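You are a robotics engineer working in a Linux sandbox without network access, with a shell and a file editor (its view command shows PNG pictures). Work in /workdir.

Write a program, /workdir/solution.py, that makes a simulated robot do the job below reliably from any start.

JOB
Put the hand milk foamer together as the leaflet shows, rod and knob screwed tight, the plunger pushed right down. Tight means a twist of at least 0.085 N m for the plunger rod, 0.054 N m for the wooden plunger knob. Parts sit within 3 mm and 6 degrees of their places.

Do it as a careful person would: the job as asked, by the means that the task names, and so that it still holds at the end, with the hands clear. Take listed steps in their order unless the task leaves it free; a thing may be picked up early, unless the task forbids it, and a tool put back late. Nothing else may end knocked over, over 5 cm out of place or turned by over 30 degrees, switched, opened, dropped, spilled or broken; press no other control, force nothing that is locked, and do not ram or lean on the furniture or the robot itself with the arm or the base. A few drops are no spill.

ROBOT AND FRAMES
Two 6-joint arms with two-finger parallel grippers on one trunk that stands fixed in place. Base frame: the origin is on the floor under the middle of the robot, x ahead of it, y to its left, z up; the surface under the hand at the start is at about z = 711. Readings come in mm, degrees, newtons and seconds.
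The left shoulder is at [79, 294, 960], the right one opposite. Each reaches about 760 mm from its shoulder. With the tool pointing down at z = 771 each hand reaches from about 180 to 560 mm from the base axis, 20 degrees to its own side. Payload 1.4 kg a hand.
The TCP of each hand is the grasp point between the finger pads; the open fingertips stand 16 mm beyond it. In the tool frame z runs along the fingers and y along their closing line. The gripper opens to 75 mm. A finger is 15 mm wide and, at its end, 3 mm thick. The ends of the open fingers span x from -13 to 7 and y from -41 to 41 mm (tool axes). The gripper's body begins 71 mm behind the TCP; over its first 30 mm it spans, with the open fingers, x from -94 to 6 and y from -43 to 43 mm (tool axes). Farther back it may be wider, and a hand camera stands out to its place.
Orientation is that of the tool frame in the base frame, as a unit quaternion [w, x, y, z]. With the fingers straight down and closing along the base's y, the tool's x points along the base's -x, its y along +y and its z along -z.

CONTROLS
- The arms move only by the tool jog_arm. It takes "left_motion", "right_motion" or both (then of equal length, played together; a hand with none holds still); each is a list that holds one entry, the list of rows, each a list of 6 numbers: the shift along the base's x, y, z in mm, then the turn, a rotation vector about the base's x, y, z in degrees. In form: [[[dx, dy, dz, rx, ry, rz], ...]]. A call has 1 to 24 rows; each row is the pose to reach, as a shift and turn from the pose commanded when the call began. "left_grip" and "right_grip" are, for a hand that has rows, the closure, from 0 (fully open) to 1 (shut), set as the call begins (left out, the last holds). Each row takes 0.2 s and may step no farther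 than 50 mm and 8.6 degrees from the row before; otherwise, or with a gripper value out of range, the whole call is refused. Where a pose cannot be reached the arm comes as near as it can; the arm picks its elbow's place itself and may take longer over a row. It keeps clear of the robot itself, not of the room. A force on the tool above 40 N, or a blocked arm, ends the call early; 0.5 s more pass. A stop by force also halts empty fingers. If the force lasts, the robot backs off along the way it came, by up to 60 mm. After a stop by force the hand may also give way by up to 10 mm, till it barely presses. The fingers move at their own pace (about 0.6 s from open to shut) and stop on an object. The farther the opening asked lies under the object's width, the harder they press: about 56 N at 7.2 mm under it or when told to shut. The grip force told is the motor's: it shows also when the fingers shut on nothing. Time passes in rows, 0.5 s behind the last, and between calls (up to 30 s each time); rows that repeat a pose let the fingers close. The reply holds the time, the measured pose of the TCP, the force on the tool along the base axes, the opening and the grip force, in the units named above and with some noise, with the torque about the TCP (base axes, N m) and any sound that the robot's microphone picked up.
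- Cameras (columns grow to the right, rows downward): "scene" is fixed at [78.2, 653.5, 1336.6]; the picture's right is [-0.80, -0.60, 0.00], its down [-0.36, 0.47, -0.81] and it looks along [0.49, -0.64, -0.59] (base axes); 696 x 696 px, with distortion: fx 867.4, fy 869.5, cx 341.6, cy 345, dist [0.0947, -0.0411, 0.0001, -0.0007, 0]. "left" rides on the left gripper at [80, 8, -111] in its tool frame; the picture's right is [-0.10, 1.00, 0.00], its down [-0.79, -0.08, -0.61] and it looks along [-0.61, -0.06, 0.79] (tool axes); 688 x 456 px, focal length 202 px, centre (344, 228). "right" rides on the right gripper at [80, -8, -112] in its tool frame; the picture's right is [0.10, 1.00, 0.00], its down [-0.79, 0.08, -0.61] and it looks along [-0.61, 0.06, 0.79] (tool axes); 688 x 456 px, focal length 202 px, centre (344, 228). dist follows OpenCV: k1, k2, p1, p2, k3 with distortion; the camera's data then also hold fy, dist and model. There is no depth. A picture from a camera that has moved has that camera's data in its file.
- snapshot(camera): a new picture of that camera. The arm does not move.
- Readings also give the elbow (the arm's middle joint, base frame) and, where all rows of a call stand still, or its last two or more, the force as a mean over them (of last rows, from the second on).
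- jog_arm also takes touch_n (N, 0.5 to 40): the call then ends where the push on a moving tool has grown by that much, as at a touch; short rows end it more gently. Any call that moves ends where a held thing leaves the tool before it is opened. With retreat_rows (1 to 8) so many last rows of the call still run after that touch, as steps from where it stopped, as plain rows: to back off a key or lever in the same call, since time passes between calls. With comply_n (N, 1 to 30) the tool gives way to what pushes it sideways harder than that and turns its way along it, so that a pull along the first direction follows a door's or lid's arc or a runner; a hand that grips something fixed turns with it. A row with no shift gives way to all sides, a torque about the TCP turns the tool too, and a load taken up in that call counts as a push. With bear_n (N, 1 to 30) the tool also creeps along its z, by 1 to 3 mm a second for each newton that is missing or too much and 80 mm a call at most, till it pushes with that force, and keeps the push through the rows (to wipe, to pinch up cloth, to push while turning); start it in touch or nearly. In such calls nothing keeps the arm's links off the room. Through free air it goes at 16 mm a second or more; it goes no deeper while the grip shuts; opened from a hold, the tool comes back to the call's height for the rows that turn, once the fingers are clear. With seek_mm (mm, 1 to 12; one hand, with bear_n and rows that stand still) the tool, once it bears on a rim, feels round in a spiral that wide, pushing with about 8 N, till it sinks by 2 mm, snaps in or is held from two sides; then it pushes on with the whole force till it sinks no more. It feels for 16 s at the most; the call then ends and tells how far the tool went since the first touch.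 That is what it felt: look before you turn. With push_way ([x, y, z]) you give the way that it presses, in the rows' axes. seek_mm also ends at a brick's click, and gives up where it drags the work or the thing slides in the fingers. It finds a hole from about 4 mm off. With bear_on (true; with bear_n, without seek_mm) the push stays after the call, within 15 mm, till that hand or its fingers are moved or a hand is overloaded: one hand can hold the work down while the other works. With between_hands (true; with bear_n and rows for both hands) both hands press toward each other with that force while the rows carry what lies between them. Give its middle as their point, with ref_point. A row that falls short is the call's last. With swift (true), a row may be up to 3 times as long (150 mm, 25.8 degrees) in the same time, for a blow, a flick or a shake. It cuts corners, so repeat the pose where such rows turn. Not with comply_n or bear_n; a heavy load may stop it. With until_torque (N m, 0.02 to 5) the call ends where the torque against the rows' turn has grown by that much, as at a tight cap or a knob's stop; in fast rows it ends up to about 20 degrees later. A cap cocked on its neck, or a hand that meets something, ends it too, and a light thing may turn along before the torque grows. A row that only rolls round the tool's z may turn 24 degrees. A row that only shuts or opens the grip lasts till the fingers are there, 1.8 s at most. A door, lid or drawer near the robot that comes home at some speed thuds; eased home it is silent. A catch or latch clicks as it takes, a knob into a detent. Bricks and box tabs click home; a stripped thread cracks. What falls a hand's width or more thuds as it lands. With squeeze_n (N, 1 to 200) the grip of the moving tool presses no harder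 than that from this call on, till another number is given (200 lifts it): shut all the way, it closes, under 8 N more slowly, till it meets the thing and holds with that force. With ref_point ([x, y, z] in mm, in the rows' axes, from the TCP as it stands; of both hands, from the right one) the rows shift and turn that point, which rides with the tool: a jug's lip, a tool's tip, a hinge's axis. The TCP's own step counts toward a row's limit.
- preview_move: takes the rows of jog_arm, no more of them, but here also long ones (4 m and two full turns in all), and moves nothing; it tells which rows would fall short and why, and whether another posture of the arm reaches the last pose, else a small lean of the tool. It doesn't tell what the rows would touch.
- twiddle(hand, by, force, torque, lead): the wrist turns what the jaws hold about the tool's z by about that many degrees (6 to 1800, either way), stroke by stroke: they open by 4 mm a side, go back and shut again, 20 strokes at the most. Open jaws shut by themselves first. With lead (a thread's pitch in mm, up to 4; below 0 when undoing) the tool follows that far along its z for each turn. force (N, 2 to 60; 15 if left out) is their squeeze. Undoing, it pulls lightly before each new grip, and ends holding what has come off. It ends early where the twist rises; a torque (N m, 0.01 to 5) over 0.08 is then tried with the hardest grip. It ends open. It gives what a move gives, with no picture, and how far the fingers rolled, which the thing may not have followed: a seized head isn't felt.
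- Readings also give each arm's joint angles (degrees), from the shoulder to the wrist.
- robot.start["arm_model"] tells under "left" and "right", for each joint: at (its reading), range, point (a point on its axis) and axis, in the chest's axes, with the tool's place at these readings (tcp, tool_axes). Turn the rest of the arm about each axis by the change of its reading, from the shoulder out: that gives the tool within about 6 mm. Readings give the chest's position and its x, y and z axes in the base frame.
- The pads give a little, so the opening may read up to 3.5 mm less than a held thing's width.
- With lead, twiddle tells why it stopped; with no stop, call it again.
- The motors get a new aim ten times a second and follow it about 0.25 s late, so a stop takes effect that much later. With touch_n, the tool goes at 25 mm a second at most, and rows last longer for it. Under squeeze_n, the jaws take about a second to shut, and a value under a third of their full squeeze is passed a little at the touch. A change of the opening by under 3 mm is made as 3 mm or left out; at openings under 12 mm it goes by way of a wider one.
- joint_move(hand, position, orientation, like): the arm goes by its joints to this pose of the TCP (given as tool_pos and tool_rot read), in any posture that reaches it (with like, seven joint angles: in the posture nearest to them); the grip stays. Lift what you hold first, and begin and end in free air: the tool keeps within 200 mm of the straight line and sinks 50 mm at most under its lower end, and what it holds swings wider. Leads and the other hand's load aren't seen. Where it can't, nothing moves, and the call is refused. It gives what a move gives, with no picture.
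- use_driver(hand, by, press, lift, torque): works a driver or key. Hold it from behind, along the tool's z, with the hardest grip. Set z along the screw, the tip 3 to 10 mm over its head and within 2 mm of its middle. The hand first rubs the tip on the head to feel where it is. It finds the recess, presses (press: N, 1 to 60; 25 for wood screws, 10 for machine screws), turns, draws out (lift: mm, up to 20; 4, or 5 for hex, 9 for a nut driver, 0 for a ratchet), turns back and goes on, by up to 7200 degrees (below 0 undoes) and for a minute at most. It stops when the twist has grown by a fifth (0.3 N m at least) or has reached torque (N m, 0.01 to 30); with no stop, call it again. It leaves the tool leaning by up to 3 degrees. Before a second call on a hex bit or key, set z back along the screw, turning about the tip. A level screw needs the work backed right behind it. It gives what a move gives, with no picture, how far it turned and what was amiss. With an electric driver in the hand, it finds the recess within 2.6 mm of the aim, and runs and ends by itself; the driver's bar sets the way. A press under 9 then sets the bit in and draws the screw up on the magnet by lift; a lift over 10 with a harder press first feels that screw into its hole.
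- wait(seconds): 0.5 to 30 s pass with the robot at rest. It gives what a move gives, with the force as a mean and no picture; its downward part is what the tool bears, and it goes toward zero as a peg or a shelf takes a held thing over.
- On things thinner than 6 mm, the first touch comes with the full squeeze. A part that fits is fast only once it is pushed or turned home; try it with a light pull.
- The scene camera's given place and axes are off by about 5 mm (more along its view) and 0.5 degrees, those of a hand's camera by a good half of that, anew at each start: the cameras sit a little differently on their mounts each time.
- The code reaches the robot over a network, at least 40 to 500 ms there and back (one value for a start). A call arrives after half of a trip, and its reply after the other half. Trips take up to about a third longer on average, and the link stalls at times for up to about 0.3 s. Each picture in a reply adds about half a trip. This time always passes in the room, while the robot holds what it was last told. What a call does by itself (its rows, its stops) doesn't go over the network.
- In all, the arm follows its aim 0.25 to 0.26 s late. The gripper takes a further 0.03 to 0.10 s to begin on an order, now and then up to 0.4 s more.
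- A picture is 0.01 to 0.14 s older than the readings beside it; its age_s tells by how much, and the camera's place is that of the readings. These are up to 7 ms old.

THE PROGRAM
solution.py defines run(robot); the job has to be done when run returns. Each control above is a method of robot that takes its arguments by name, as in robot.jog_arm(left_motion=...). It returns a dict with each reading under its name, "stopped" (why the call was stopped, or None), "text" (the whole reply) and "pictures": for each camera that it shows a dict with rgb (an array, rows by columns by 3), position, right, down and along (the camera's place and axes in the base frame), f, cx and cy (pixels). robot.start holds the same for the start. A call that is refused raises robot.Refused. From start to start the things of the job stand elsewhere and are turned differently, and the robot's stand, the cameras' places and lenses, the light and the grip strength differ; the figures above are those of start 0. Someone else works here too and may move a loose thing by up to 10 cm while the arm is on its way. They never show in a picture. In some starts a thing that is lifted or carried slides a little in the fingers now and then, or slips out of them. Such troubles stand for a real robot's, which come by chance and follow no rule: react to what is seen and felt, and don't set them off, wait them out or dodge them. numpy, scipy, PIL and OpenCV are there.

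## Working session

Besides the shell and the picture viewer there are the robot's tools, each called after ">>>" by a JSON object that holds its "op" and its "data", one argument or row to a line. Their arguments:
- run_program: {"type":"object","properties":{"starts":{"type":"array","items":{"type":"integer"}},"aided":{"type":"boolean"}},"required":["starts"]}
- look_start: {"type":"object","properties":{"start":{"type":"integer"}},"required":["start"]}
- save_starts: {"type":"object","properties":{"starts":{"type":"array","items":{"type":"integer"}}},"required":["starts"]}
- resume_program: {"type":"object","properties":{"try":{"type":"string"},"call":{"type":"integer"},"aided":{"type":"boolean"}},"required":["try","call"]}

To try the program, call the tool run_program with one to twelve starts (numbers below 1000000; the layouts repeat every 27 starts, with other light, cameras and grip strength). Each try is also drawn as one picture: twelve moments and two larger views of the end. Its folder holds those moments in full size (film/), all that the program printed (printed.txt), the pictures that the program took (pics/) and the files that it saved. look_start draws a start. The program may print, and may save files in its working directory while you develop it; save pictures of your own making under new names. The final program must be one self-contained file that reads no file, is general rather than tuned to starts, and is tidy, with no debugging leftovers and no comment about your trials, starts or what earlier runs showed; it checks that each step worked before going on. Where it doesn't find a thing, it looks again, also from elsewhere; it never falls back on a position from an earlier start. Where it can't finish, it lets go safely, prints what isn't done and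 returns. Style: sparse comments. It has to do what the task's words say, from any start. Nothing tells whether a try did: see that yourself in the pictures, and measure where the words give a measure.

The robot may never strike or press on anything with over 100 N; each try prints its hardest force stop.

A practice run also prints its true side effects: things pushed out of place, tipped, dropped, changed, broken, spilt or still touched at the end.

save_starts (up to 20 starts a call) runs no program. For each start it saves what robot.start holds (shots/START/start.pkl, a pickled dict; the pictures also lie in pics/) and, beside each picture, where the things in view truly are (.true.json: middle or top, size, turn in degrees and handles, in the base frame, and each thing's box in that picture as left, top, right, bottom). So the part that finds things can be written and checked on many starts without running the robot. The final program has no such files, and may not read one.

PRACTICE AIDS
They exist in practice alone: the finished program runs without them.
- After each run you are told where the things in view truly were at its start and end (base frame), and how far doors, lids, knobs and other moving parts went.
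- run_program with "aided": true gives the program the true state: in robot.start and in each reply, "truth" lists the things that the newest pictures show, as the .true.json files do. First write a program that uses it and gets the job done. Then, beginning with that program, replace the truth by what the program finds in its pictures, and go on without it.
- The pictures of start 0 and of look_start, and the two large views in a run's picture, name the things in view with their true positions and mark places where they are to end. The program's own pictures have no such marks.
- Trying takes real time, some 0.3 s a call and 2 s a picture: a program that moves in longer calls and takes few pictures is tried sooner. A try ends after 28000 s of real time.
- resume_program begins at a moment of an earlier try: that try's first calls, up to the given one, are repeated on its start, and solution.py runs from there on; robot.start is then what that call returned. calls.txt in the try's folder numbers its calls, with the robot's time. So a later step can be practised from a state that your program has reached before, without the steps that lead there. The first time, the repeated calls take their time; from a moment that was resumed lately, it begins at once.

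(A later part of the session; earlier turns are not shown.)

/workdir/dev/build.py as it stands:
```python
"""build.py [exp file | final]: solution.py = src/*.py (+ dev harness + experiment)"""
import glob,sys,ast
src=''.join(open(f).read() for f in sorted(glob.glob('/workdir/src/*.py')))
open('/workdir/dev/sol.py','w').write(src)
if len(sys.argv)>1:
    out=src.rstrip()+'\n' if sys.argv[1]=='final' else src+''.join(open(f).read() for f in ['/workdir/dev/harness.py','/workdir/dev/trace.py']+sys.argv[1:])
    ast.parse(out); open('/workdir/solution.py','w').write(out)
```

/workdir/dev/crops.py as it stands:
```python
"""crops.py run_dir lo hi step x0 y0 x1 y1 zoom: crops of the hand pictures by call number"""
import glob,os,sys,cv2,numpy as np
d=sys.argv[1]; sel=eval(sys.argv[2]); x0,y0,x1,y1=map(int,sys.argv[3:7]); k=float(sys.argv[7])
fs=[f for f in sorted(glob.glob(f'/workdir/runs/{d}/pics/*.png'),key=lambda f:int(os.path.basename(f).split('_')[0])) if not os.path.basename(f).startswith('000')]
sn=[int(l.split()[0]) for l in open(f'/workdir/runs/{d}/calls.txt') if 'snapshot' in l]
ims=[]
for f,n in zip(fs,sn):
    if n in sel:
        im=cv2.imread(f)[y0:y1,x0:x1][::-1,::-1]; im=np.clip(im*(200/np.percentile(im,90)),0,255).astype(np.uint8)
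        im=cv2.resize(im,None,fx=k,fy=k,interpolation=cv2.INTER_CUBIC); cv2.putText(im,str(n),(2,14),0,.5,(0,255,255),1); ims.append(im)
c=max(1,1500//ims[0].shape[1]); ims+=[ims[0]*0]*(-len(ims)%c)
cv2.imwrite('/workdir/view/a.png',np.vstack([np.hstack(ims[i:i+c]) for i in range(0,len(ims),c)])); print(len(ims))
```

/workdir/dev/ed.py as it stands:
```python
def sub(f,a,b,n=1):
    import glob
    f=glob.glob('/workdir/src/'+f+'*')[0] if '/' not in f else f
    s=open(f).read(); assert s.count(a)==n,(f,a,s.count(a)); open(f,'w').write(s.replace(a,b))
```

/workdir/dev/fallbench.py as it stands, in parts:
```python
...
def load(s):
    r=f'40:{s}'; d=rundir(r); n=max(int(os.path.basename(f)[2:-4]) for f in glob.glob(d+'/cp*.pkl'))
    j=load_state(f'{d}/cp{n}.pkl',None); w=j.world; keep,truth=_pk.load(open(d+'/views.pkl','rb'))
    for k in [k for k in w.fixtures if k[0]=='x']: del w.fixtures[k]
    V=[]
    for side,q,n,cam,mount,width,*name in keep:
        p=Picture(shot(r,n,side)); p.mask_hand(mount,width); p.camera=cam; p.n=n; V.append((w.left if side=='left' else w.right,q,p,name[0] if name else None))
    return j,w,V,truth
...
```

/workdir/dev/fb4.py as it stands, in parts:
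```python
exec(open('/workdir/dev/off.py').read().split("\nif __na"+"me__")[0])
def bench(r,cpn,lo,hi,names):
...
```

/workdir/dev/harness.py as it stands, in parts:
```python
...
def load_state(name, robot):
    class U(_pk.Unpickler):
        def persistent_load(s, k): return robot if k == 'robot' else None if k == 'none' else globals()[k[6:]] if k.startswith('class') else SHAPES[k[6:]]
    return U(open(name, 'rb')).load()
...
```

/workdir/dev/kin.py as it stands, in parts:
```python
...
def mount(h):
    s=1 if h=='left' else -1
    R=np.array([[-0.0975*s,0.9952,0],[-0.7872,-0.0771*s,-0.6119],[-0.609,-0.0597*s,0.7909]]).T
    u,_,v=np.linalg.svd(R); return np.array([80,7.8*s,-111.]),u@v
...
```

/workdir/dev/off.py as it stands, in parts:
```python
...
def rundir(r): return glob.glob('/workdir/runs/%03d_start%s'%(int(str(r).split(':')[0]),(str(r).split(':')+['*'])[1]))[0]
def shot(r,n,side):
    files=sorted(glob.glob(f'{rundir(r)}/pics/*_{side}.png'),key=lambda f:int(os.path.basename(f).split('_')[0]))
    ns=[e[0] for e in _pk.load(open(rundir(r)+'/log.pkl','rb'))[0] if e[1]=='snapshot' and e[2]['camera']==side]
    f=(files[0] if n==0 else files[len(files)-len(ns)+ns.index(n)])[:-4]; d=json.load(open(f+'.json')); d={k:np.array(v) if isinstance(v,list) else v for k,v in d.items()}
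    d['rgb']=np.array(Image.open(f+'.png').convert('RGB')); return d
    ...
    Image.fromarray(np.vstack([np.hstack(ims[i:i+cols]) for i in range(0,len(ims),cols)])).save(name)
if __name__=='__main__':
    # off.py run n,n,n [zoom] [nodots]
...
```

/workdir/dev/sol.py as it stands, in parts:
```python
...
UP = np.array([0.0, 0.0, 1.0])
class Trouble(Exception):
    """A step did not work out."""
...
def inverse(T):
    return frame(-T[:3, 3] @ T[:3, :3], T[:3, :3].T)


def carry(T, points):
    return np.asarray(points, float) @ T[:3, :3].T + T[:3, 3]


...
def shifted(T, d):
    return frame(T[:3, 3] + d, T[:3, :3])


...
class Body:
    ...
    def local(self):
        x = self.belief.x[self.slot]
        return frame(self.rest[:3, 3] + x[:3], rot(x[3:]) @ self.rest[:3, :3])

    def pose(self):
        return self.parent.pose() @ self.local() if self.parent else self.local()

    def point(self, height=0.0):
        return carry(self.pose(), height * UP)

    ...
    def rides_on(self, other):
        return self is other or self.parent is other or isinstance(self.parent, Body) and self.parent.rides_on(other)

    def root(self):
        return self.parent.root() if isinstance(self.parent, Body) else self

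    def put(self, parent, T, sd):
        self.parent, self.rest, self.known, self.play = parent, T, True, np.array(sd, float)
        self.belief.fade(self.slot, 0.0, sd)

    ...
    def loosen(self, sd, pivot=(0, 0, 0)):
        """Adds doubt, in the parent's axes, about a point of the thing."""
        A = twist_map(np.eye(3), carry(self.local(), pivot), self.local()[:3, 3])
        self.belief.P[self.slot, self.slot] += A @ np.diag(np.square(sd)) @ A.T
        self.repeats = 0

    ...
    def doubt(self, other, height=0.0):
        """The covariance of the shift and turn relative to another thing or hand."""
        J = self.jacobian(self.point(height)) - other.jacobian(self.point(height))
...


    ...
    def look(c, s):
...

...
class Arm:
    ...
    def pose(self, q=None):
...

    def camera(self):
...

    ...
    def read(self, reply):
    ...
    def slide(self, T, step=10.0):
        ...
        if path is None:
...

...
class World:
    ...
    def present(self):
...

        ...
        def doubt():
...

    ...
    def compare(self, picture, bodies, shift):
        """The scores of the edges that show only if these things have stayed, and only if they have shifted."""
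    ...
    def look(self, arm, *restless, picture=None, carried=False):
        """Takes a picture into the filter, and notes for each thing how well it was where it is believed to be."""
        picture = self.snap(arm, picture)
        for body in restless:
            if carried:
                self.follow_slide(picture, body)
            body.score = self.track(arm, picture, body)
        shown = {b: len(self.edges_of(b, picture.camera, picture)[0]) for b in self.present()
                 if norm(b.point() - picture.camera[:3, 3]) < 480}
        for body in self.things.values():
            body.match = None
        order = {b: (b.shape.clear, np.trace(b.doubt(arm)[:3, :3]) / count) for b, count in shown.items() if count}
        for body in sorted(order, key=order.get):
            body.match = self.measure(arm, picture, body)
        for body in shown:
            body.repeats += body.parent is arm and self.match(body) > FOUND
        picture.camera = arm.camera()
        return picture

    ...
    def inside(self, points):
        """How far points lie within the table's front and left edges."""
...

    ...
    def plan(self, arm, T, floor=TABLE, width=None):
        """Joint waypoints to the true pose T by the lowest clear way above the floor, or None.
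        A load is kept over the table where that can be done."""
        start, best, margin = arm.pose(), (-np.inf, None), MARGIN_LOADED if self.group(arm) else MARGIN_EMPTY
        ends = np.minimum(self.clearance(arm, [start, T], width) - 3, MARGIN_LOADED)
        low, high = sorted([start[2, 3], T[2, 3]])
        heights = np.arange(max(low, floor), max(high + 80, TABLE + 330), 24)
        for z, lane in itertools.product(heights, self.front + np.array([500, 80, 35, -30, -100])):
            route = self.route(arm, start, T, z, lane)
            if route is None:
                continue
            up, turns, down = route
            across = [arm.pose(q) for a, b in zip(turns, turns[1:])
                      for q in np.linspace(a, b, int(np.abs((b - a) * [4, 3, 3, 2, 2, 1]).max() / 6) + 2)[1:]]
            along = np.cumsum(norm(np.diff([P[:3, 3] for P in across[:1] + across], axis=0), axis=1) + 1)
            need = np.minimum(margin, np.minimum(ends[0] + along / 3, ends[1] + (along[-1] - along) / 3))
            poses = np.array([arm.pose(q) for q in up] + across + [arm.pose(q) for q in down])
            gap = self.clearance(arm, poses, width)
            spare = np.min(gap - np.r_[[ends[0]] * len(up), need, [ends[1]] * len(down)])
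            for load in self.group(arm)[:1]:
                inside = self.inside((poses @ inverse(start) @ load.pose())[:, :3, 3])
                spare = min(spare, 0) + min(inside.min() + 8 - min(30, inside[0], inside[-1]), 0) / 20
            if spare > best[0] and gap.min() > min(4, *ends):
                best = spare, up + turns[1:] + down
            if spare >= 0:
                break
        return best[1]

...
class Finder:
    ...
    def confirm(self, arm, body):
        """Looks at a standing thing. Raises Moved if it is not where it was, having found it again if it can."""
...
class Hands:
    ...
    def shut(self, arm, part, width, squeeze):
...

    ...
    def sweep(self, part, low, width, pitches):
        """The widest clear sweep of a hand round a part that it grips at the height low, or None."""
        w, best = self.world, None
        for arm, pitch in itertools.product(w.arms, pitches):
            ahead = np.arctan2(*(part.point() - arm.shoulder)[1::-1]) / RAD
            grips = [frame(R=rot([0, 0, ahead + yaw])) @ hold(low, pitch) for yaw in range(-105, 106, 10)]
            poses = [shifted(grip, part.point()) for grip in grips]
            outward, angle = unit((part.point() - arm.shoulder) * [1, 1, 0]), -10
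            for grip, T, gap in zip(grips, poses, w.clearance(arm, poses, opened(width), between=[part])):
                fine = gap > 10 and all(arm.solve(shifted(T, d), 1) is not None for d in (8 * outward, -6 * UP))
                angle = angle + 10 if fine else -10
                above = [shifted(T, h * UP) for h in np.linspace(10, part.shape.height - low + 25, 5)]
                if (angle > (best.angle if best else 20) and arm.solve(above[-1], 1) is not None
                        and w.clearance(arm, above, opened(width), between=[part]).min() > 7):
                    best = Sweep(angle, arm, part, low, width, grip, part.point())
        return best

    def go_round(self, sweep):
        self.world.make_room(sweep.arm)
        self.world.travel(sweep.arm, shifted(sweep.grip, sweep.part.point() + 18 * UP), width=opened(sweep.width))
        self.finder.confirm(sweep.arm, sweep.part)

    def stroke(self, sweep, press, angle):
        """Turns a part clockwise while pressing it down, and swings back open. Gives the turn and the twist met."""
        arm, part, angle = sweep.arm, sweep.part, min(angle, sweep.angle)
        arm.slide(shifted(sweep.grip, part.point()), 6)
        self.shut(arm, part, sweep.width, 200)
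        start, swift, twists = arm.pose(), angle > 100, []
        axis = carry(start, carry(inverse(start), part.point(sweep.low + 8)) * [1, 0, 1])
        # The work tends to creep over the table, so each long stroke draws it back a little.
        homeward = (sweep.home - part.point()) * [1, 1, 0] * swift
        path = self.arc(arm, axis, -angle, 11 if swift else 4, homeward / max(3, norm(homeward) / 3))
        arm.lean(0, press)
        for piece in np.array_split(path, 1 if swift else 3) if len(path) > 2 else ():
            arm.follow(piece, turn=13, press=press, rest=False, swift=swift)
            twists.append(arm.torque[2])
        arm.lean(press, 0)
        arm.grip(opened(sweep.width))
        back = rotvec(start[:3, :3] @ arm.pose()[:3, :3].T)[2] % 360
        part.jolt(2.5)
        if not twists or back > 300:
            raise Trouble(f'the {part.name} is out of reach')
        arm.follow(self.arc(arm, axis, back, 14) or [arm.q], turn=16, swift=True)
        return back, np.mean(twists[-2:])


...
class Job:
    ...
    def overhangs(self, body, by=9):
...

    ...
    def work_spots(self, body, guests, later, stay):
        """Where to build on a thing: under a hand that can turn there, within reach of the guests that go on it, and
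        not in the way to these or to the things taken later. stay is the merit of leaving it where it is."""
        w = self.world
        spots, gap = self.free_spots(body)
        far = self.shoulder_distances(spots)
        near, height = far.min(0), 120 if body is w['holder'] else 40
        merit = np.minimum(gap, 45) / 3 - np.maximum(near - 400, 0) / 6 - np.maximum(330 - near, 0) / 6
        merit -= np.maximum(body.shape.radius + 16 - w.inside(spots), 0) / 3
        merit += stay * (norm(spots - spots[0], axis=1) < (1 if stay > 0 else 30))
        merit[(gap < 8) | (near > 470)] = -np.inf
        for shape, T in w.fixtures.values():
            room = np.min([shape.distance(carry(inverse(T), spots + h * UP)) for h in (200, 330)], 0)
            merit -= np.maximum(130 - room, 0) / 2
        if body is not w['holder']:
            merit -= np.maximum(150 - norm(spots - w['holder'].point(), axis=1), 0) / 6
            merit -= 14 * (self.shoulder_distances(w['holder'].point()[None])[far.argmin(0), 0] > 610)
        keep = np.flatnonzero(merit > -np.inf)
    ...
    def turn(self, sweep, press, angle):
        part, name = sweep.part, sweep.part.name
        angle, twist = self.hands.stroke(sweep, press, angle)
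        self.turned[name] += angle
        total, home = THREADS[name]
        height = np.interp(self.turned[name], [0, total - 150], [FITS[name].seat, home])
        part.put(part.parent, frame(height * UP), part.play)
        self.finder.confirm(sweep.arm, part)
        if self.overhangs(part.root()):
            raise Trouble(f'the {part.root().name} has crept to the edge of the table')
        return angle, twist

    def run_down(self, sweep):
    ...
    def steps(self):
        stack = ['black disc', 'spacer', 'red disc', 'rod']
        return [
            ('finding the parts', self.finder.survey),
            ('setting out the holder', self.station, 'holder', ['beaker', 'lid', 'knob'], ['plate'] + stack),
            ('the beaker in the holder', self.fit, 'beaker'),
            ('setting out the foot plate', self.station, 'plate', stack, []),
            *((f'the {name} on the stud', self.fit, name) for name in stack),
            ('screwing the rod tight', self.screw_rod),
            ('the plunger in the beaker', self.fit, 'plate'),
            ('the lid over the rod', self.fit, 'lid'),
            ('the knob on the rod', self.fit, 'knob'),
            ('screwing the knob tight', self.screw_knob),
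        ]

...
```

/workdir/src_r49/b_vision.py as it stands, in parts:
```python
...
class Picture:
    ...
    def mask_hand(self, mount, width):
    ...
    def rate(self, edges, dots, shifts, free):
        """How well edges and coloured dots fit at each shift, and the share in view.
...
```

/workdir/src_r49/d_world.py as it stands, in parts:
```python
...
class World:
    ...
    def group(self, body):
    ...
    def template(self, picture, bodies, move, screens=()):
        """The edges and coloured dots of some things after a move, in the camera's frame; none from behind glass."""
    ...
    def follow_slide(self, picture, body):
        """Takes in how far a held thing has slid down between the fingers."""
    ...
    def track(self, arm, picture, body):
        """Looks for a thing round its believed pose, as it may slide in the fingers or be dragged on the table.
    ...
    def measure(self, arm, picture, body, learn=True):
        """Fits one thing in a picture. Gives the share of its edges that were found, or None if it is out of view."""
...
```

View /workdir/view/a.png

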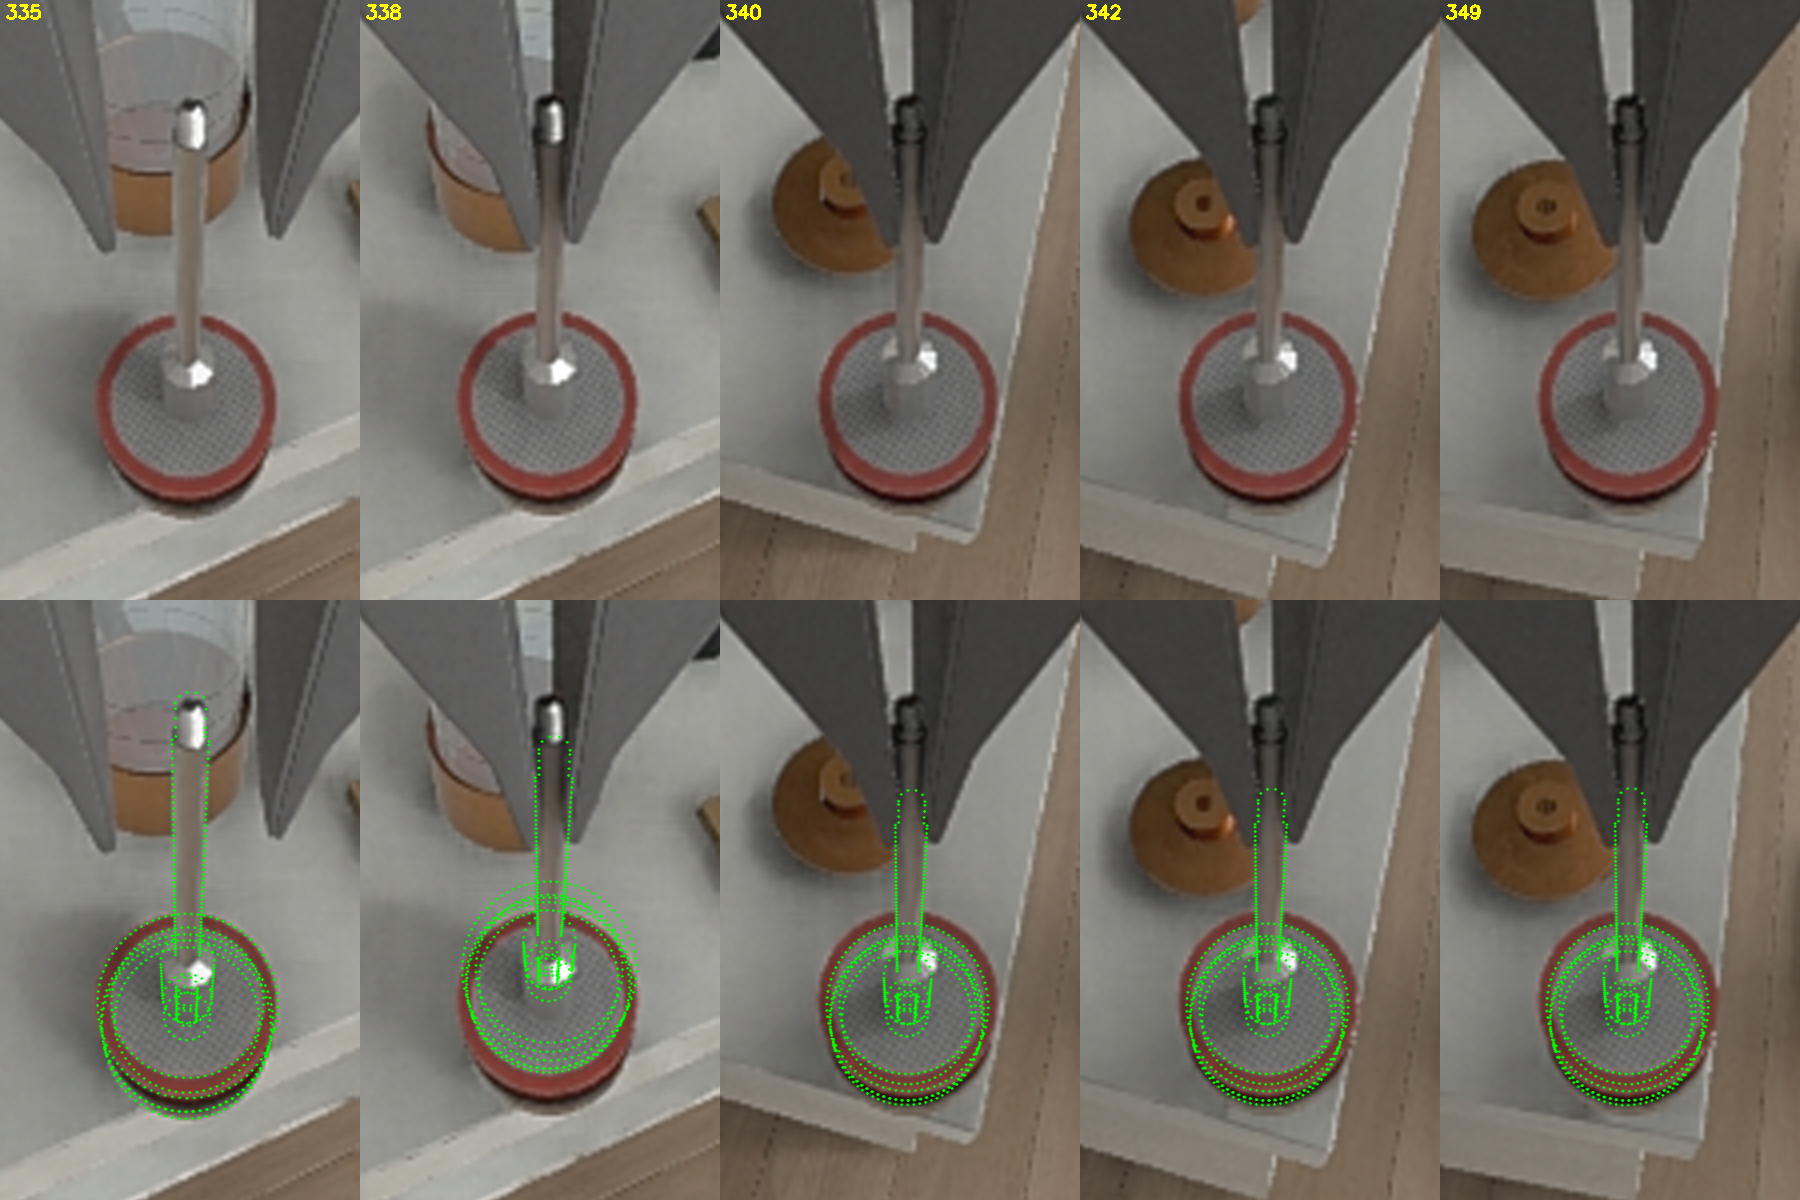

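```bash
cd /workdir; cat > /tmp/b219.py <<'E'
exec(open('/workdir/dev/off.py').read().split("if __name__")[0])
r='49:219'; log,L=_pk.load(open(rundir(r)+'/log.pkl','rb')); L={l['n']:l for l in L}
class R: n=0
j=load_state(rundir(r)+'/cp185.pkl',R()); w=j.world; arm=w.left; b=w['plate']
l0,l1=L[335],L[338]
arm.q=l1['q']; arm.width=l1['width']
w['rod'].put(b,inverse(l0['poses']['plate'])@l0['poses']['rod'],w['rod'].play)
b.put(arm,arm.mount@inverse(l0['cam'])@l0['poses']['plate'],[.5,.5,.5,.2,.2,.2])
print(b.local()[:3,3], w['rod'].local()[:3,3])
def st(t): print(t,b.local()[:3,3].round(1),b.local()[:3,2].round(2),[(x.name,round(w.measure(arm,p,x,learn=False) or -1,2)) for x in w.group(b)])
p=Picture(shot(r,338,'left')); p.mask_hand(arm.mount,arm.width); p.camera=arm.camera()
b.loosen(np.array([1.5,1.5,1.5,1.5,2,1]),carry(inverse(b.local()),10*UP))
st('start')
drops=np.arange(-3,34,1.2); print((100*w.rate(p,b,np.eye(4),np.outer(drops,-b.pose()[:3,2]),p.free)[0]).round())
w.follow_slide(p,b); st('slide')
print(w.track(arm,p,b)); st('track')
e,d=w.template(p,w.group(b),np.eye(4)); print(len(e),len(d))
E
python3 /tmp/b219.py; sed -n 73,100p src/d_world.py; sed -n '/def rate/,/^    def [a-z_]*(self/p' src/b_vision.py; grep -h "took plate rod" runs/04[19]*/trace.txt runs/038*/trace.txt runs/048*/trace.txt
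```

```text
[ -0.67   0.48 145.04] [-0.11 -0.05 28.85]
start [ -0.7   0.5 145. ] [-0. -0. -1.] [('rod', np.float64(0.69)), ('red disc', np.float64(0.94)), ('black disc', -1), ('spacer', -1), ('plate', np.float64(0.59))]
[32. 32. 31. 30. 29. 27. 31. 28. 29. 29. 27. 25. 20. 19. 14. 14. 13. 12. 12. 11. 10.  9.  8.  8.  8.  7.  7.  7.  6.  6.  6.]
slide [ -0.7   0.5 145. ] [-0. -0. -1.] [('rod', np.float64(0.69)), ('red disc', np.float64(0.94)), ('black disc', -1), ('spacer', -1), ('plate', np.float64(0.59))]
0.5159099197840201
track [ -4.1   0.5 146. ] [ 0.05 -0.   -1.  ] [('rod', np.float64(0.77)), ('red disc', np.float64(0.96)), ('black disc', -1), ('spacer', -1), ('plate', np.float64(1.0))]
107 38
    @staticmethod
    def unhidden(rows, eye, solids):
        for shape, T in solids:
            X, spot = carry(inverse(T), rows[:, :3]), carry(inverse(T), eye)
            ray, middle = unit(X - spot), shape.height / 2 * UP - spot
            near = norm(np.cross(ray, middle), axis=1) < np.hypot(shape.radius, shape.height / 2)
            if near.any():
                near[near] = shape.hides(X[near], spot)
                rows = rows[~near]
        return rows

    def edges_of(self, body, camera, picture):
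        """The edges of a thing that the picture should show, in the camera's frame, and their share of all."""
        T = body.pose()
        eye = carry(inverse(T), camera[:3, 3])
        rows = carry_rows(T, body.shape.outline(eye, max(0.8, 2 * norm(eye - body.shape.height / 2 * UP) / picture.f)))
        solids = [(b.shape, b.pose()) for b in self.present() if b is not body and not b.shape.clear]
        shown = self.unhidden(rows[picture.shows(carry(inverse(camera), rows[:, :3]))], camera[:3, 3], solids)
        return carry_rows(inverse(camera), shown), len(shown) / max(len(rows), 1)

    def template(self, picture, bodies, move, screens=()):
        """The edges and coloured dots of some things after a move, in the camera's frame; none from behind glass."""
        eye, edges, dots = picture.camera[:3, 3], [], []
        solids = [(b.shape, move @ b.pose()) for b in bodies] + [(b.shape, b.pose()) for b in screens]
        for i, (shape, T) in enumerate(solids[:len(bodies)]):
            spot, others = carry(inverse(T), eye), solids[:i] + solids[i + 1:]
            rows = shape.outline(spot, np.clip(3 * norm(spot) / picture.f, 2, shape.radius / 2 + 2))
            rows[:, 6] = np.where(rows[:, 6] < 0, 2, shape.clear)
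    def rate(self, edges, dots, shifts, free):
        """How well edges and coloured dots fit at each shift, and the share in view.
        An edge's number is 1 on glass and 2 for a line printed on glass."""
        def gather(rows, image, *index):
            u = self.project(np.float32(rows[:, :3]) + np.float32(shifts)[:, None])
            shown = self.at(free, u)
            return np.sum(shown * self.at(image, u, *index), 1) / FULL, shown.sum(1)

        along = self.project(edges[:, :3] + 0.01 * edges[:, 3:6]) - self.project(edges[:, :3])
        turn = np.round(np.arctan2(along[:, 0], -along[:, 1]) / np.pi * 8).astype(int) % 8
        total, count = np.zeros(len(shifts)), np.zeros(len(shifts))
        for kind in np.unique(edges[:, 6]):
            pick = edges[:, 6] == kind
            value, shown = gather(edges[pick], self.edges(bool(kind), 0.8), turn[pick] + 8 * (kind == 2))
            total, count = total + value, count + shown
        score, paints = np.maximum(total, 0) / np.maximum(count, 0.4 * len(edges) + 1), np.unique(dots[:, 6])
        for number in paints:
            name = list(PAINTS)[int(number)]
            value, shown = gather(dots[dots[:, 6] == number], self.paint(name))
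            floor = 0.15 * (name == 'glass')
            score *= (floor + (1 - floor) * (value + 1) / (shown + 2)) ** (1 / len(paints))
        return score, count / max(len(edges), 1)

    def find_edges(self, u, n, contour, reach, clear):
[1118] took plate rod r45 w 4.8 tilt1 m68 s51 
[467] took plate rod r30 w 4.9 tilt0 m57 s53 
[338] took plate rod l0 w 4.8 tilt7 m68 s48 
[543] took plate rod r30 w 4.8 tilt0 m60 s46 
[413] took plate rod r30 w 4.8 tilt0 m92 s50 
[490] took plate rod l45 w 4.8 tilt1 m45 s39 
[477] took plate rod l45 w 4.7 tilt2 m23 s42 
[508] took plate rod r45 w 4.7 tilt2 m18 s47 
[602] took plate rod r30 w 4.9 tilt2 m39 s49 
[409] took plate rod r30 w 4.6 tilt1 m78 s49 grep: runs/038*/trace.txt: No such file or directory
```

```bash
cd /workdir; sed -n '/setting out the foot plate/,/the plunger in/p' runs/049_start217/trace.txt | grep -v " w[0-9]" | cut -c1-120 | awk '/stroke/{c++; if(c>4 && c%12) next} {print}' | head -60; grep sweep runs/049_start242/trace.txt; grep -A12 "cp 0 0" runs/049_start217/trace.txt | head -14; cat > /tmp/c219.py <<'E'
exec(open('/workdir/dev/off.py').read().split("if __name__")[0])
import re
class R: n=0
rng=np.random.default_rng(0)
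for s in sys.argv[1].split(','):
    r='49:'+s; log,L=_pk.load(open(rundir(r)+'/log.pkl','rb'))
    k=[i for i,l in enumerate(L) if 'rod' in l['held'] and 'plate' in l['held']][0]; l0,l1=L[k-1],L[k]
    n=[int(l.split()[2]) for l in open(rundir(r)+'/trace.txt') if 'screwing the rod' in l][0]
    p=Picture(shot(r,l1['n'],l1['side'])); p.mask_hand(l1['mount'],l1['width']); p.n=0; out=[]
    for t in range(12):
        j=load_state(rundir(r)+f'/cp{n}.pkl',R()); w=j.world; arm=getattr(w,l1['side']); b=w['plate']
        arm.q=l1['q']; arm.width=l1['width']
        w['rod'].put(b,inverse(l0['poses']['plate'])@l0['poses']['rod'],w['rod'].play)
        T=arm.mount@inverse(l0['cam'])@l0['poses']['plate']; e=rng.normal(size=3)*[1.5,.7,1.5]*(t>0)
        b.put(arm,shifted(T,e),[1,1,1,.3,.3,.3])
        for x in w.present():
            if not x.rides_on(b): x.known=False
        b.loosen(np.array([1.5,1.5,1.5,1.5,2,1]),carry(inverse(b.local()),10*UP))
        w.look(arm,b,picture=p,carried=True)
        d=b.local()[:3,3]-T[:3,3]; out.append('%.0f,%.0f/%.0f'%(d[0],d[2],100*(w['red disc'].match or 0)))
    print(s,l1['n'],' '.join(out),flush=True)
E
python3 /tmp/c219.py 219,217,218,220,221,222,223,242
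```

```text
== cp 114 3 setting out the foot plate t=273.0
[126] took plate pla r30 w 50.0 tilt0 m85 s42 
  [127] STOP stopped in row 5 (right hand): the held thing left the tool; the commanded pose is now the measured one
Setback: the right hand was stopped on its way
Setback: the plate slipped out of the fingers
[145] LOCATE plate True 6 (478,15,711) t0 s42 m85 
[145] INSPECT plate (478,16,711) (0.00,-0.00,1.00) 
[157] took plate pla r30 w 50.4 tilt0 m82 s41 
[160] brought (468,-266,731) tilt1 m76 s16 
[167] down plate (464,-267,711) (470,-264,711) 
== cp 167 4 the black disc on the stud t=420.9
[177] took black disc bla r30 w 50.4 tilt1 m98 s48 
[180] brought (472,-263,766) tilt0 m97 s56 
[263] fitted black disc (0.0,-0.1,8.5)  m99 
== cp 263 5 the spacer on the stud t=596.5
[273] took spacer spa r45 w 16.8 tilt2 m95 s36 
[276] brought (469,-269,767) tilt0 m82 s38 
[296] fitted spacer (0.2,0.0,13.6)  m94 
== cp 296 6 the red disc on the stud t=663.0
[309] took red disc red r0 w 51.2 tilt1 m93 s44 
[311] brought (467,-266,765) tilt1 m92 s45 
[326] fitted red disc (0.0,0.0,23.7)  m97 
== cp 326 7 the rod on the stud t=718.7
[338] took rod rod r45 w 4.8 tilt2 m86 s47 
[340] brought (465,-266,781) tilt0 m90 s63 
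[362] JUMP plate (4,-1,0) 0° s46 now (472,-266,711) t0 
[364] JUMP plate (4,1,0) 0° s45 now (476,-264,711) t0 
[366]  COMPARE stay 0.51 risen 0.36 
[378] JUMP plate (7,1,0) 0° s48 now (484,-263,711) t0 
[387] JUMP plate (8,2,0) 0° s47 now (493,-262,711) t0 
[389] JUMP plate (4,1,0) 0° s45 now (497,-263,711) t0 
[391]  COMPARE stay 0.49 risen 0.43 
Setback: the rod does not go on the plate
[396] brought (488,-264,773) tilt2 m87 s56 
[397] JUMP plate (13,4,0) 0° s32 now (511,-259,711) t0 
[402] JUMP plate (5,0,0) 0° s53 now (515,-260,711) t0 
[412]  COMPARE stay 0.31 risen 0.63 
[418] fitted rod (-0.0,-0.0,34.9)  m90 
== cp 418 8 screwing the rod tight t=889.1
[418] sweep rod (40, 'right', '15')
[431] JUMP plate (4,5,0) 0° s41 now (522,-255,711) t0 
[431]  stroke rod 7 40 tw0.04 z34.7 m84 s41 rel0 
[441]  stroke rod 7 40 tw0.03 z34.6 m85 s41 rel0 
[451]  stroke rod 7 40 tw0.02 z34.4 m88 s40 rel0 
[461]  stroke rod 7 40 tw0.01 z34.4 m96 s44 rel0 
[541]  stroke rod 7 39 tw0.04 z33.5 m88 s40 rel0 
[661]  stroke rod 7 40 tw0.06 z32.8 m93 s38 rel0 
[681] JUMP plate (3,-2,0) 0° s41 now (539,-242,711) t0 
[771] JUMP plate (4,1,0) 0° s44 now (543,-236,711) t0 
[781]  stroke rod 7 39 tw0.04 z31.0 m93 s31 rel0 
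[901]  stroke rod 7 40 tw0.01 z29.5 m86 s44 rel0 
[1021]  stroke rod 7 39 tw0.05 z28.7 m83 s45 rel0 
[1031] sweep rod None
== cp 1101 9 the plunger in the beaker t=1969.3
[316] sweep rod (100, 'right', '15')
[569] sweep rod None
[728] sweep knob (180, 'right', '15')
== cp 0 0 finding the parts t=0
[15] survey err ? ? ? ? ? ? ? ? ? ? ? bounds (433,666,250)
== cp 15 1 setting out the holder t=40.0
Setback: the holder is not where it was
[29] took holder han r30 w 16.8 tilt2 m81 s53 
[32] brought (471,-390,725) tilt1 m70 s43 
[47] down holder (480,-394,711) (473,-394,711) 
== cp 47 2 the beaker in the holder t=130.1
[60] took beaker bea l45 w 59.2 tilt2 m85 s65 
[62] brought (572,5,722) tilt2 m73 s53 
[77] down beaker (580,-1,711) (577,2,711) 
[91] took beaker bea r45 w 59.2 tilt2 m92 s67 
[94] brought (466,-391,778) tilt1 m95 s75 Traceback (most recent call last):
  File "/tmp/c219.py", line 8, in <module>
    n=[int(l.split()[2]) for l in open(rundir(r)+'/trace.txt') if 'screwing the rod' in l][0]
       ~~~^^^^^^^^^^^^^^
ValueError: invalid literal for int() with base 10: 'the'
```

```bash
cd /workdir; sed -i "s/if 'screwing the rod' in l/if 'screwing the rod' in l and l[0]=='='/" /tmp/c219.py; time python3 /tmp/c219.py 219,217,218,220,221,222,223,242; python3 - <<'E'
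exec(open('dev/ed.py').read())
sub('d_', """        order = {b: (b.shape.clear, np.trace(b.doubt(arm)[:3, :3]) / count) for b, count in shown.items() if count}
""", """        # Glass and the shiny rod mislead most easily, so they come last.
        order = {b: (b.shape.clear, b.name == 'rod', np.trace(b.doubt(arm)[:3, :3]) / count)
                 for b, count in shown.items() if count}
""")
E
python3 /tmp/c219.py 219,217,218,220,221,222,223,242
```

```text
219 338 -1,1/95 -2,2/95 -1,1/96 -14,2/20 -13,3/18 -1,1/95 -1,0/95 -1,1/95 -1,1/95 -2,4/65 -1,1/96 -2,2/96
217 1118 3,-5/34 -2,3/89 -2,1/97 -2,3/88 -2,3/73 -2,2/96 -2,0/97 -2,-0/95 -2,3/90 -2,2/83 -2,1/96 -1,1/98
218 467 -3,0/66 -3,3/69 -4,2/69 -3,-1/73 -3,0/68 -4,5/52 -3,-0/64 -3,-0/72 -4,1/69 -3,3/69 -4,1/69 -4,2/69
220 543 -1,2/74 -1,2/74 -0,3/71 -1,3/70 -1,2/68 0,-1/73 0,-0/73 -0,2/73 -1,2/74 -1,3/73 -0,5/54 -1,2/71
221 413 -0,2/91 -0,3/89 1,-0/83 1,-1/79 1,-0/82 -7,9/41 -0,3/80 1,-1/80 -0,2/88 -0,3/88 -0,1/93 -0,2/86
222 490 -0,1/92 0,-2/94 -0,1/93 0,-2/95 0,-2/95 0,-2/95 -0,1/92 0,-0/93 -0,2/93 0,-0/94 0,-2/93 -0,2/91
223 477 0,-1/80 -0,-1/75 0,-1/79 0,-2/79 0,-1/78 -0,3/73 0,-3/82 2,-5/35 0,-1/81 0,-1/80 2,-4/36 -0,1/82
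242 602 1,-1/84 1,-1/84 1,-1/82 1,-1/83 1,-1/82 1,-2/82 1,-1/84 1,-1/83 1,-2/81 1,-1/85 1,-3/82 1,-2/82
219 338 -1,1/95 -2,2/95 -1,1/96 -2,2/97 -2,3/97 -1,1/95 -1,0/95 -1,1/95 -1,1/95 -2,3/97 -1,1/96 -2,2/96
217 1118 -2,1/97 -2,1/97 -2,1/96 -2,2/94 -2,1/97 -2,1/97 -2,1/97 -2,-0/97 -2,2/95 -2,1/97 -2,1/97 -2,1/97
218 467 -3,-1/80 -3,1/73 -3,1/77 -3,-0/87 -3,1/77 -4,2/63 -3,0/85 -3,-0/84 -3,-0/89 -3,1/69 -3,-0/86 -3,1/75
220 543 -1,1/75 -1,1/74 -1,3/76 -1,3/72 -1,1/73 -0,0/81 -0,0/79 -1,1/82 -0,1/76 -1,3/76 -1,5/55 -1,2/77
221 413 -0,1/93 -0,2/94 0,0/93 0,-0/95 -0,0/94 -0,3/90 -0,3/92 -0,0/95 -0,2/95 -0,2/93 -0,0/94 -0,1/95
222 490 0,-1/93 0,-0/94 0,-1/93 0,-2/95 0,-1/93 0,-2/95 0,-1/95 0,-0/93 0,-0/93 0,-0/94 0,-1/94 0,-0/93
223 477 0,-1/90 -0,-1/89 0,-2/87 0,-3/83 0,-2/88 0,0/76 0,-3/82 0,-3/86 0,-2/87 0,-1/88 0,-1/90 0,0/85
242 602 0,1/87 0,1/86 1,-1/83 1,0/87 0,1/85 1,-1/84 -0,1/89 0,1/82 0,1/83 -0,1/84 1,-2/77 0,-0/87
real	0m52.370s
user	1m5.094s
sys	0m0.313s
```

```bash
cd /workdir; sed -n '/the rod on the stud/,/screwing the rod/p' runs/049_start217/trace.txt | cut -c1-100; grep -h COMPARE runs/049_*/trace.txt runs/048*/trace.txt | awk '{printf "%s/%s ",$4,$6}'; python3 dev/crops.py 049_start217 "range(352,413)" 290 130 400 270 2.2
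```

```text
== cp 326 7 the rod on the stud t=718.7
[338] took rod rod r45 w 4.8 tilt2 m86 s47 
[340] brought (465,-266,781) tilt0 m90 s63 
[351]  w0.5 rod b(-1.2,0.0,40.5)  m83,65 s48 
[362] JUMP plate (4,-1,0) 0° s46 now (472,-266,711) t0 
[362]  w1.2 rod b(-4.6,-0.4,35.9)  m78,56 s46 
[364] JUMP plate (4,1,0) 0° s45 now (476,-264,711) t0 
[364]  w1.2 rod b(-5.1,-0.4,36.2)  m75,63 s45 
[366]  COMPARE stay 0.51 risen 0.36 
[367]  w2.5 rod b(-17.1,-2.1,54.4)  m83,38 s36 
[378] JUMP plate (7,1,0) 0° s48 now (484,-263,711) t0 
[378]  w0.5 rod b(-7.5,-0.8,39.8)  m78,89 s48 
[387] JUMP plate (8,2,0) 0° s47 now (493,-262,711) t0 
[387]  w1.2 rod b(-4.7,-0.1,36.1)  m76,50 s47 
[389] JUMP plate (4,1,0) 0° s45 now (497,-263,711) t0 
[389]  w1.2 rod b(-5.1,-0.3,36.1)  m78,59 s45 
[391]  COMPARE stay 0.49 risen 0.43 
[392]  w2.5 rod b(-17.3,-1.9,54.5)  m76,50 s29 
Setback: the rod does not go on the plate
[396] brought (488,-264,773) tilt2 m87 s56 
[397] JUMP plate (13,4,0) 0° s32 now (511,-259,711) t0 
[402] JUMP plate (5,0,0) 0° s53 now (515,-260,711) t0 
[402]  w0.5 rod b(-4.8,-0.6,39.8)  m89,95 s53 
[408]  w1.2 rod b(-1.8,0.1,35.9)  m90,51 s52 
[410]  w1.2 rod b(-1.4,0.1,35.9)  m92,28 s50 
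[412]  COMPARE stay 0.31 risen 0.63 
[415]  w2.5 rod b(-1.5,0.1,36.0)  m91,33 s50 
[418] fitted rod (-0.0,-0.0,34.9)  m90 
== cp 418 8 screwing the rod tight t=889.1
0.15/0.64 0.51/0.36 0.49/0.43 0.31/0.63 0.63/0.00 0.00/0.78 0.12/0.68 0.52/0.00 0.38/0.01 0.00/0.84 0.14/0.61 0.63/0.44 0.06/0.51 0.00/0.84 0.17/0.68 0.42/0.00 0.00/0.52 0.62/0.12 0.26/0.55 0.00/0.66 0.28/0.66 0.40/0.02 0.00/0.74 0.26/0.62 0.00/0.82 0.27/0.66 0.53/0.00 0.02/0.77 24
```

View /workdir/view/a.png

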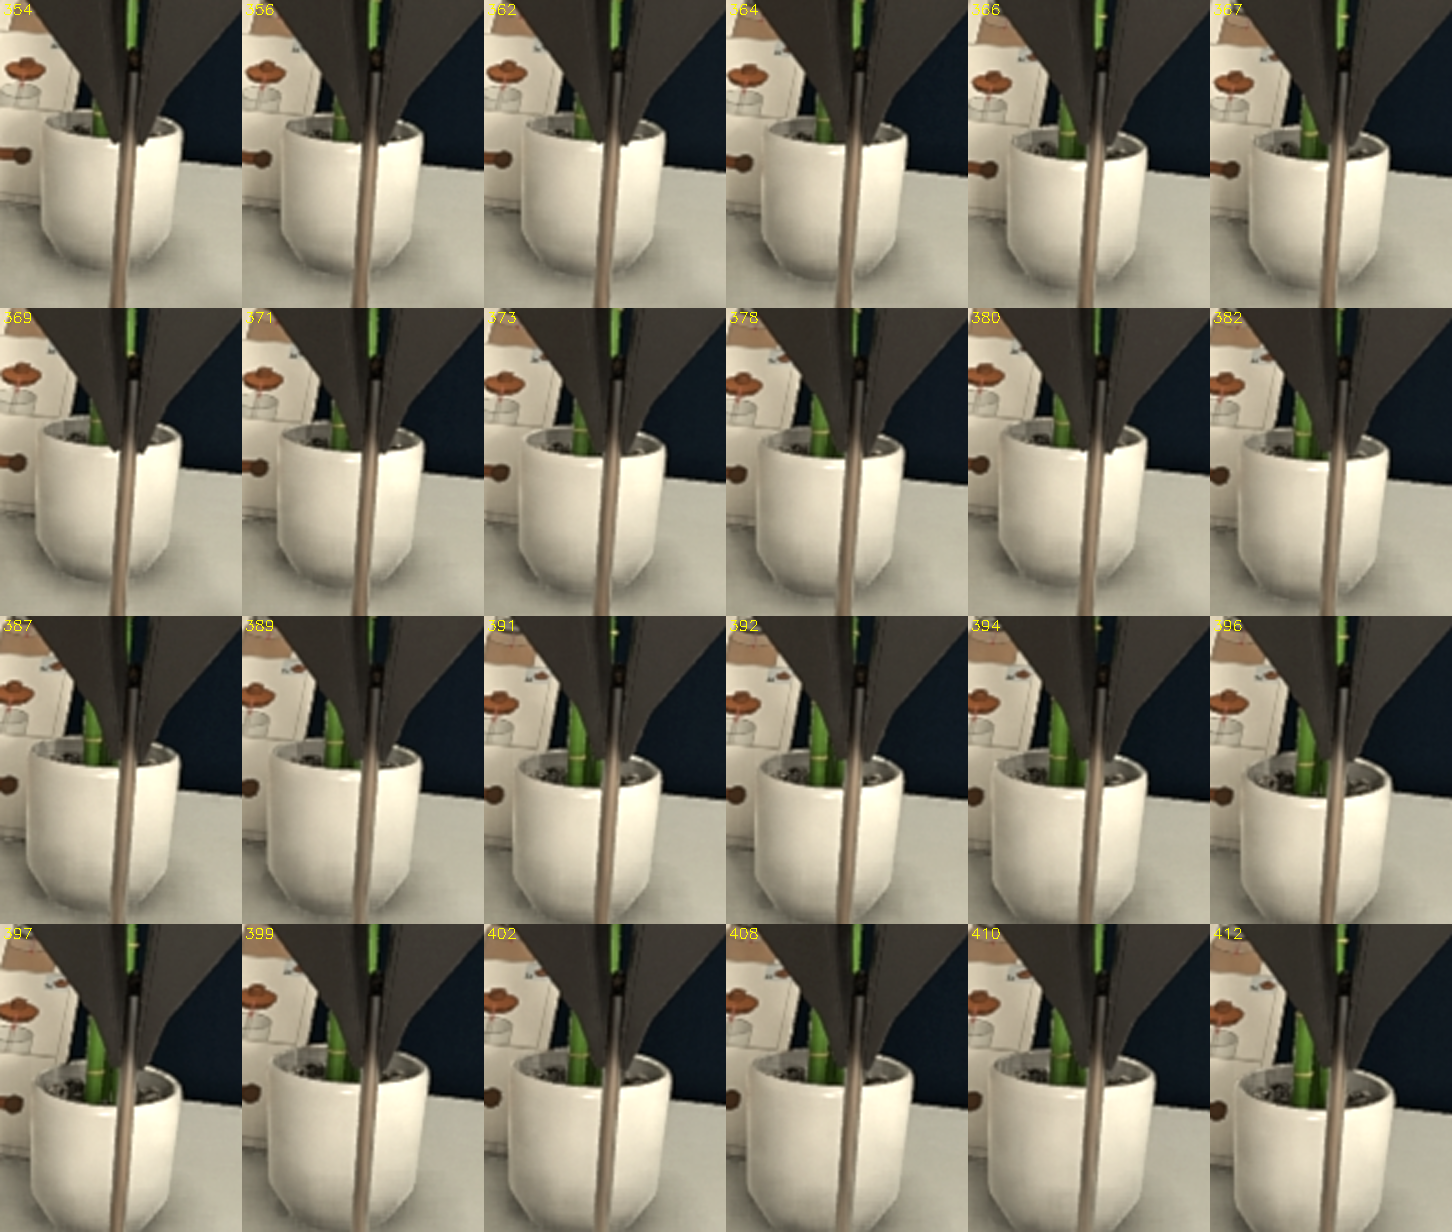

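```bash
cd /workdir; python3 dev/crops.py 049_start217 "[340,343,345,347,349,351,354,356,362,364,366,367,373,378,387,391,397,412]" 300 15 390 125 2.7
```

```text
18
```

View /workdir/view/a.png

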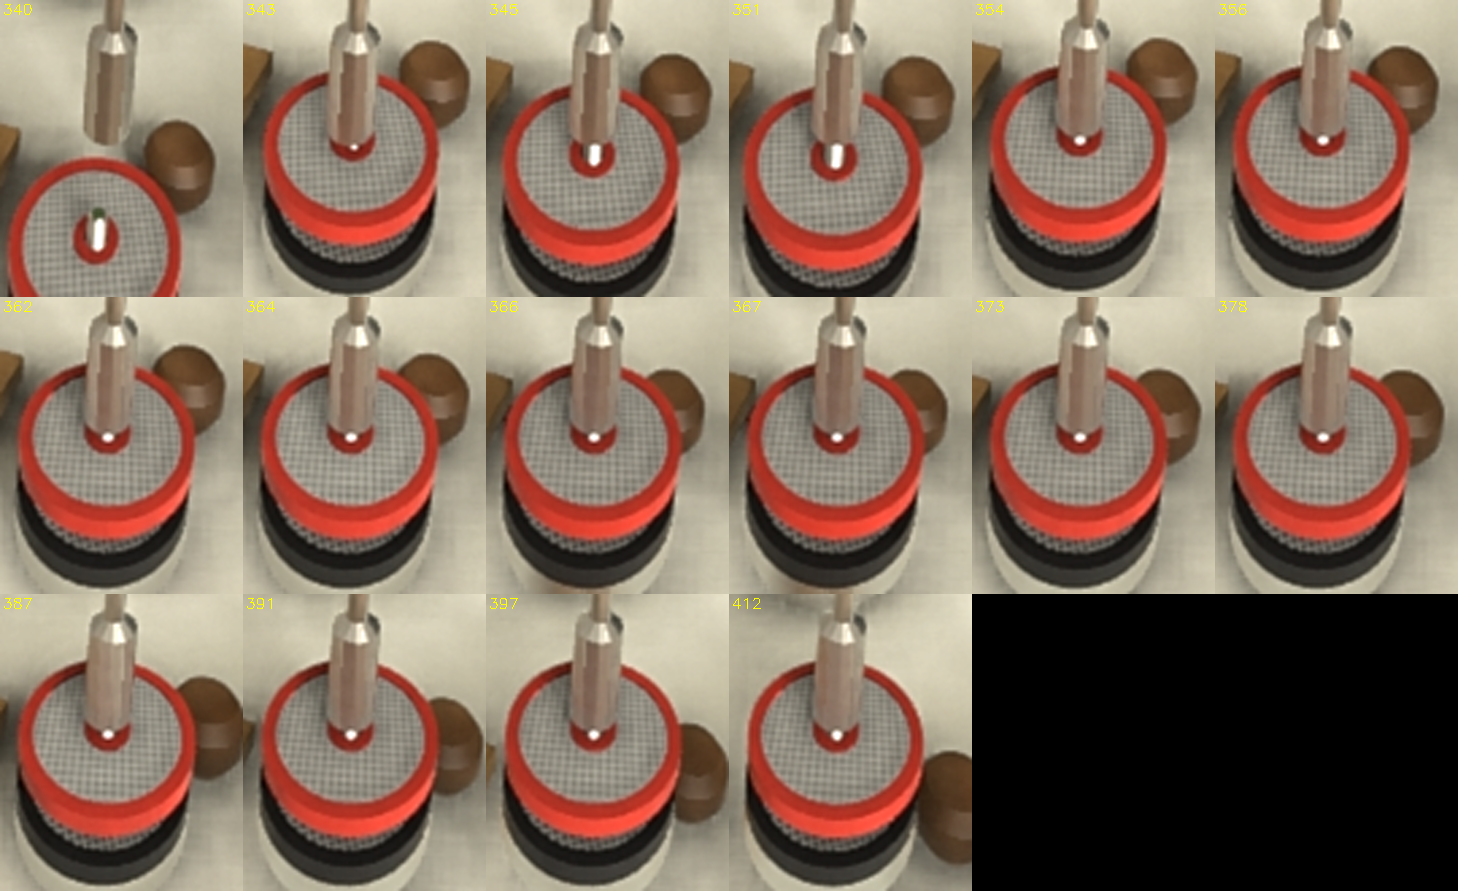

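```bash
cd /workdir; python3 - <<'E'
exec(open('dev/ed.py').read())
sub('f_', """        self.finder.confirm(sweep.arm, sweep.part)

    def stroke(""", """        self.centre_on(sweep)

    def centre_on(self, sweep):
        self.finder.confirm(sweep.arm, sweep.part)
        sweep.arm.slide(shifted(sweep.grip, sweep.part.point()), 6)

    def stroke(""")
sub('f_', """        arm.slide(shifted(sweep.grip, part.point()), 6)
        self.shut(arm, part, sweep.width, 200)
""", """        self.shut(arm, part, sweep.width, 200)
""")
sub('f_', """        # The work tends to creep over the table, so each long stroke draws it back a little.
        homeward = (sweep.home - part.point()) * [1, 1, 0] * swift
""", """        # The work tends to creep over the table, so each light stroke draws it back a little.
        homeward = (sweep.home - part.point()) * [1, 1, 0] * (press < 10)
""")
sub('f_', """        w, best = self.world, None
        for arm, pitch in itertools.product(w.arms, pitches):""", """        w, best = self.world, None
        home = part.point() + [np.clip(w.front + 45 - part.point()[0], 0, 7), 0, 0]
        for arm, pitch in itertools.product(w.arms, pitches):""")
sub('f_', "width, grip, part.point())", "width, grip, home)")
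sub('g_', """        angle, twist = self.hands.stroke(sweep, press, angle)
""", """        if self.overhangs(part.root()):
            raise Trouble(f'the {part.root().name} has crept to the edge of the table')
        angle, twist = self.hands.stroke(sweep, press, angle)
""")
sub('g_', """        self.finder.confirm(sweep.arm, part)
        if self.overhangs(part.root()):
            raise Trouble(f'the {part.root().name} has crept to the edge of the table')
        return""", """        self.hands.centre_on(sweep)
        return""")
sub('g_', "w.inside(spots), 0) / 3\n", "w.inside(spots), 0) / (3 if stay > 0 else 1)\n")
sub('d_', "if spare > best[0] and gap.min() > min(4, *ends):", "if spare > best[0] and gap.min() > min(4, *ends) and gap[len(up):-len(down)].min() > 2:")
E
cat > /tmp/d217.py <<'E'
exec(open('/workdir/dev/off.py').read().split("if __name__")[0])
class R: n=0
for d in sorted(glob.glob('/workdir/runs/04[189]_*')):
    r=d.split('/')[-1].replace('_start',':'); T=open(d+'/trace.txt').read().split('\n')
    cps=[int(l.split()[2]) for l in T if l.startswith('==') and 'rod on the stud' in l]
    if not cps: continue
    log,L=_pk.load(open(d+'/log.pkl','rb'))
    for line in T:
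        if 'COMPARE' not in line: continue
        n=int(line[1:line.index(']')]); l0=[l for l in L if l['n']<n][-1]
        if l0['held']!=['rod']: continue
        j=load_state(f'{d}/cp{cps[0]}.pkl',R()); w=j.world; arm=getattr(w,l0['side']); b,t=w['rod'],w['plate']
        arm.q=l0['q']; arm.width=l0['width']; M=arm.camera()@inverse(l0['cam'])
        t.put(None,M@l0['poses']['plate'],np.zeros(6)); b.put(arm,inverse(arm.pose())@M@l0['poses']['rod'],np.zeros(6)); foot=b.point()
        arm.read([e[3] for e in log if e[0]==n-1][0]); p=Picture(shot(r,n,l0['side'])); p.mask_hand(arm.mount,arm.width); p.camera=arm.camera()
        f=lambda x:'%.2f/%.2f'%tuple(x)
        print(r,line[:40],'seat',f(w.compare(p,w.group(t),b.point()-t.point(35))),'along',f(w.compare(p,w.group(t),b.point()-foot)),(foot-t.point()).round(1),flush=True)
E
python3 /tmp/d217.py
```

```text
Traceback (most recent call last):
  File "/tmp/d217.py", line 4, in <module>
    r=d.split('/')[-1].replace('_start',':'); T=open(d+'/trace.txt').read().split('\n')
                                                ~~~~^^^^^^^^^^^^^^^^
FileNotFoundError: [Errno 2] No such file or directory: '/workdir/runs/041_start189/trace.txt'
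```

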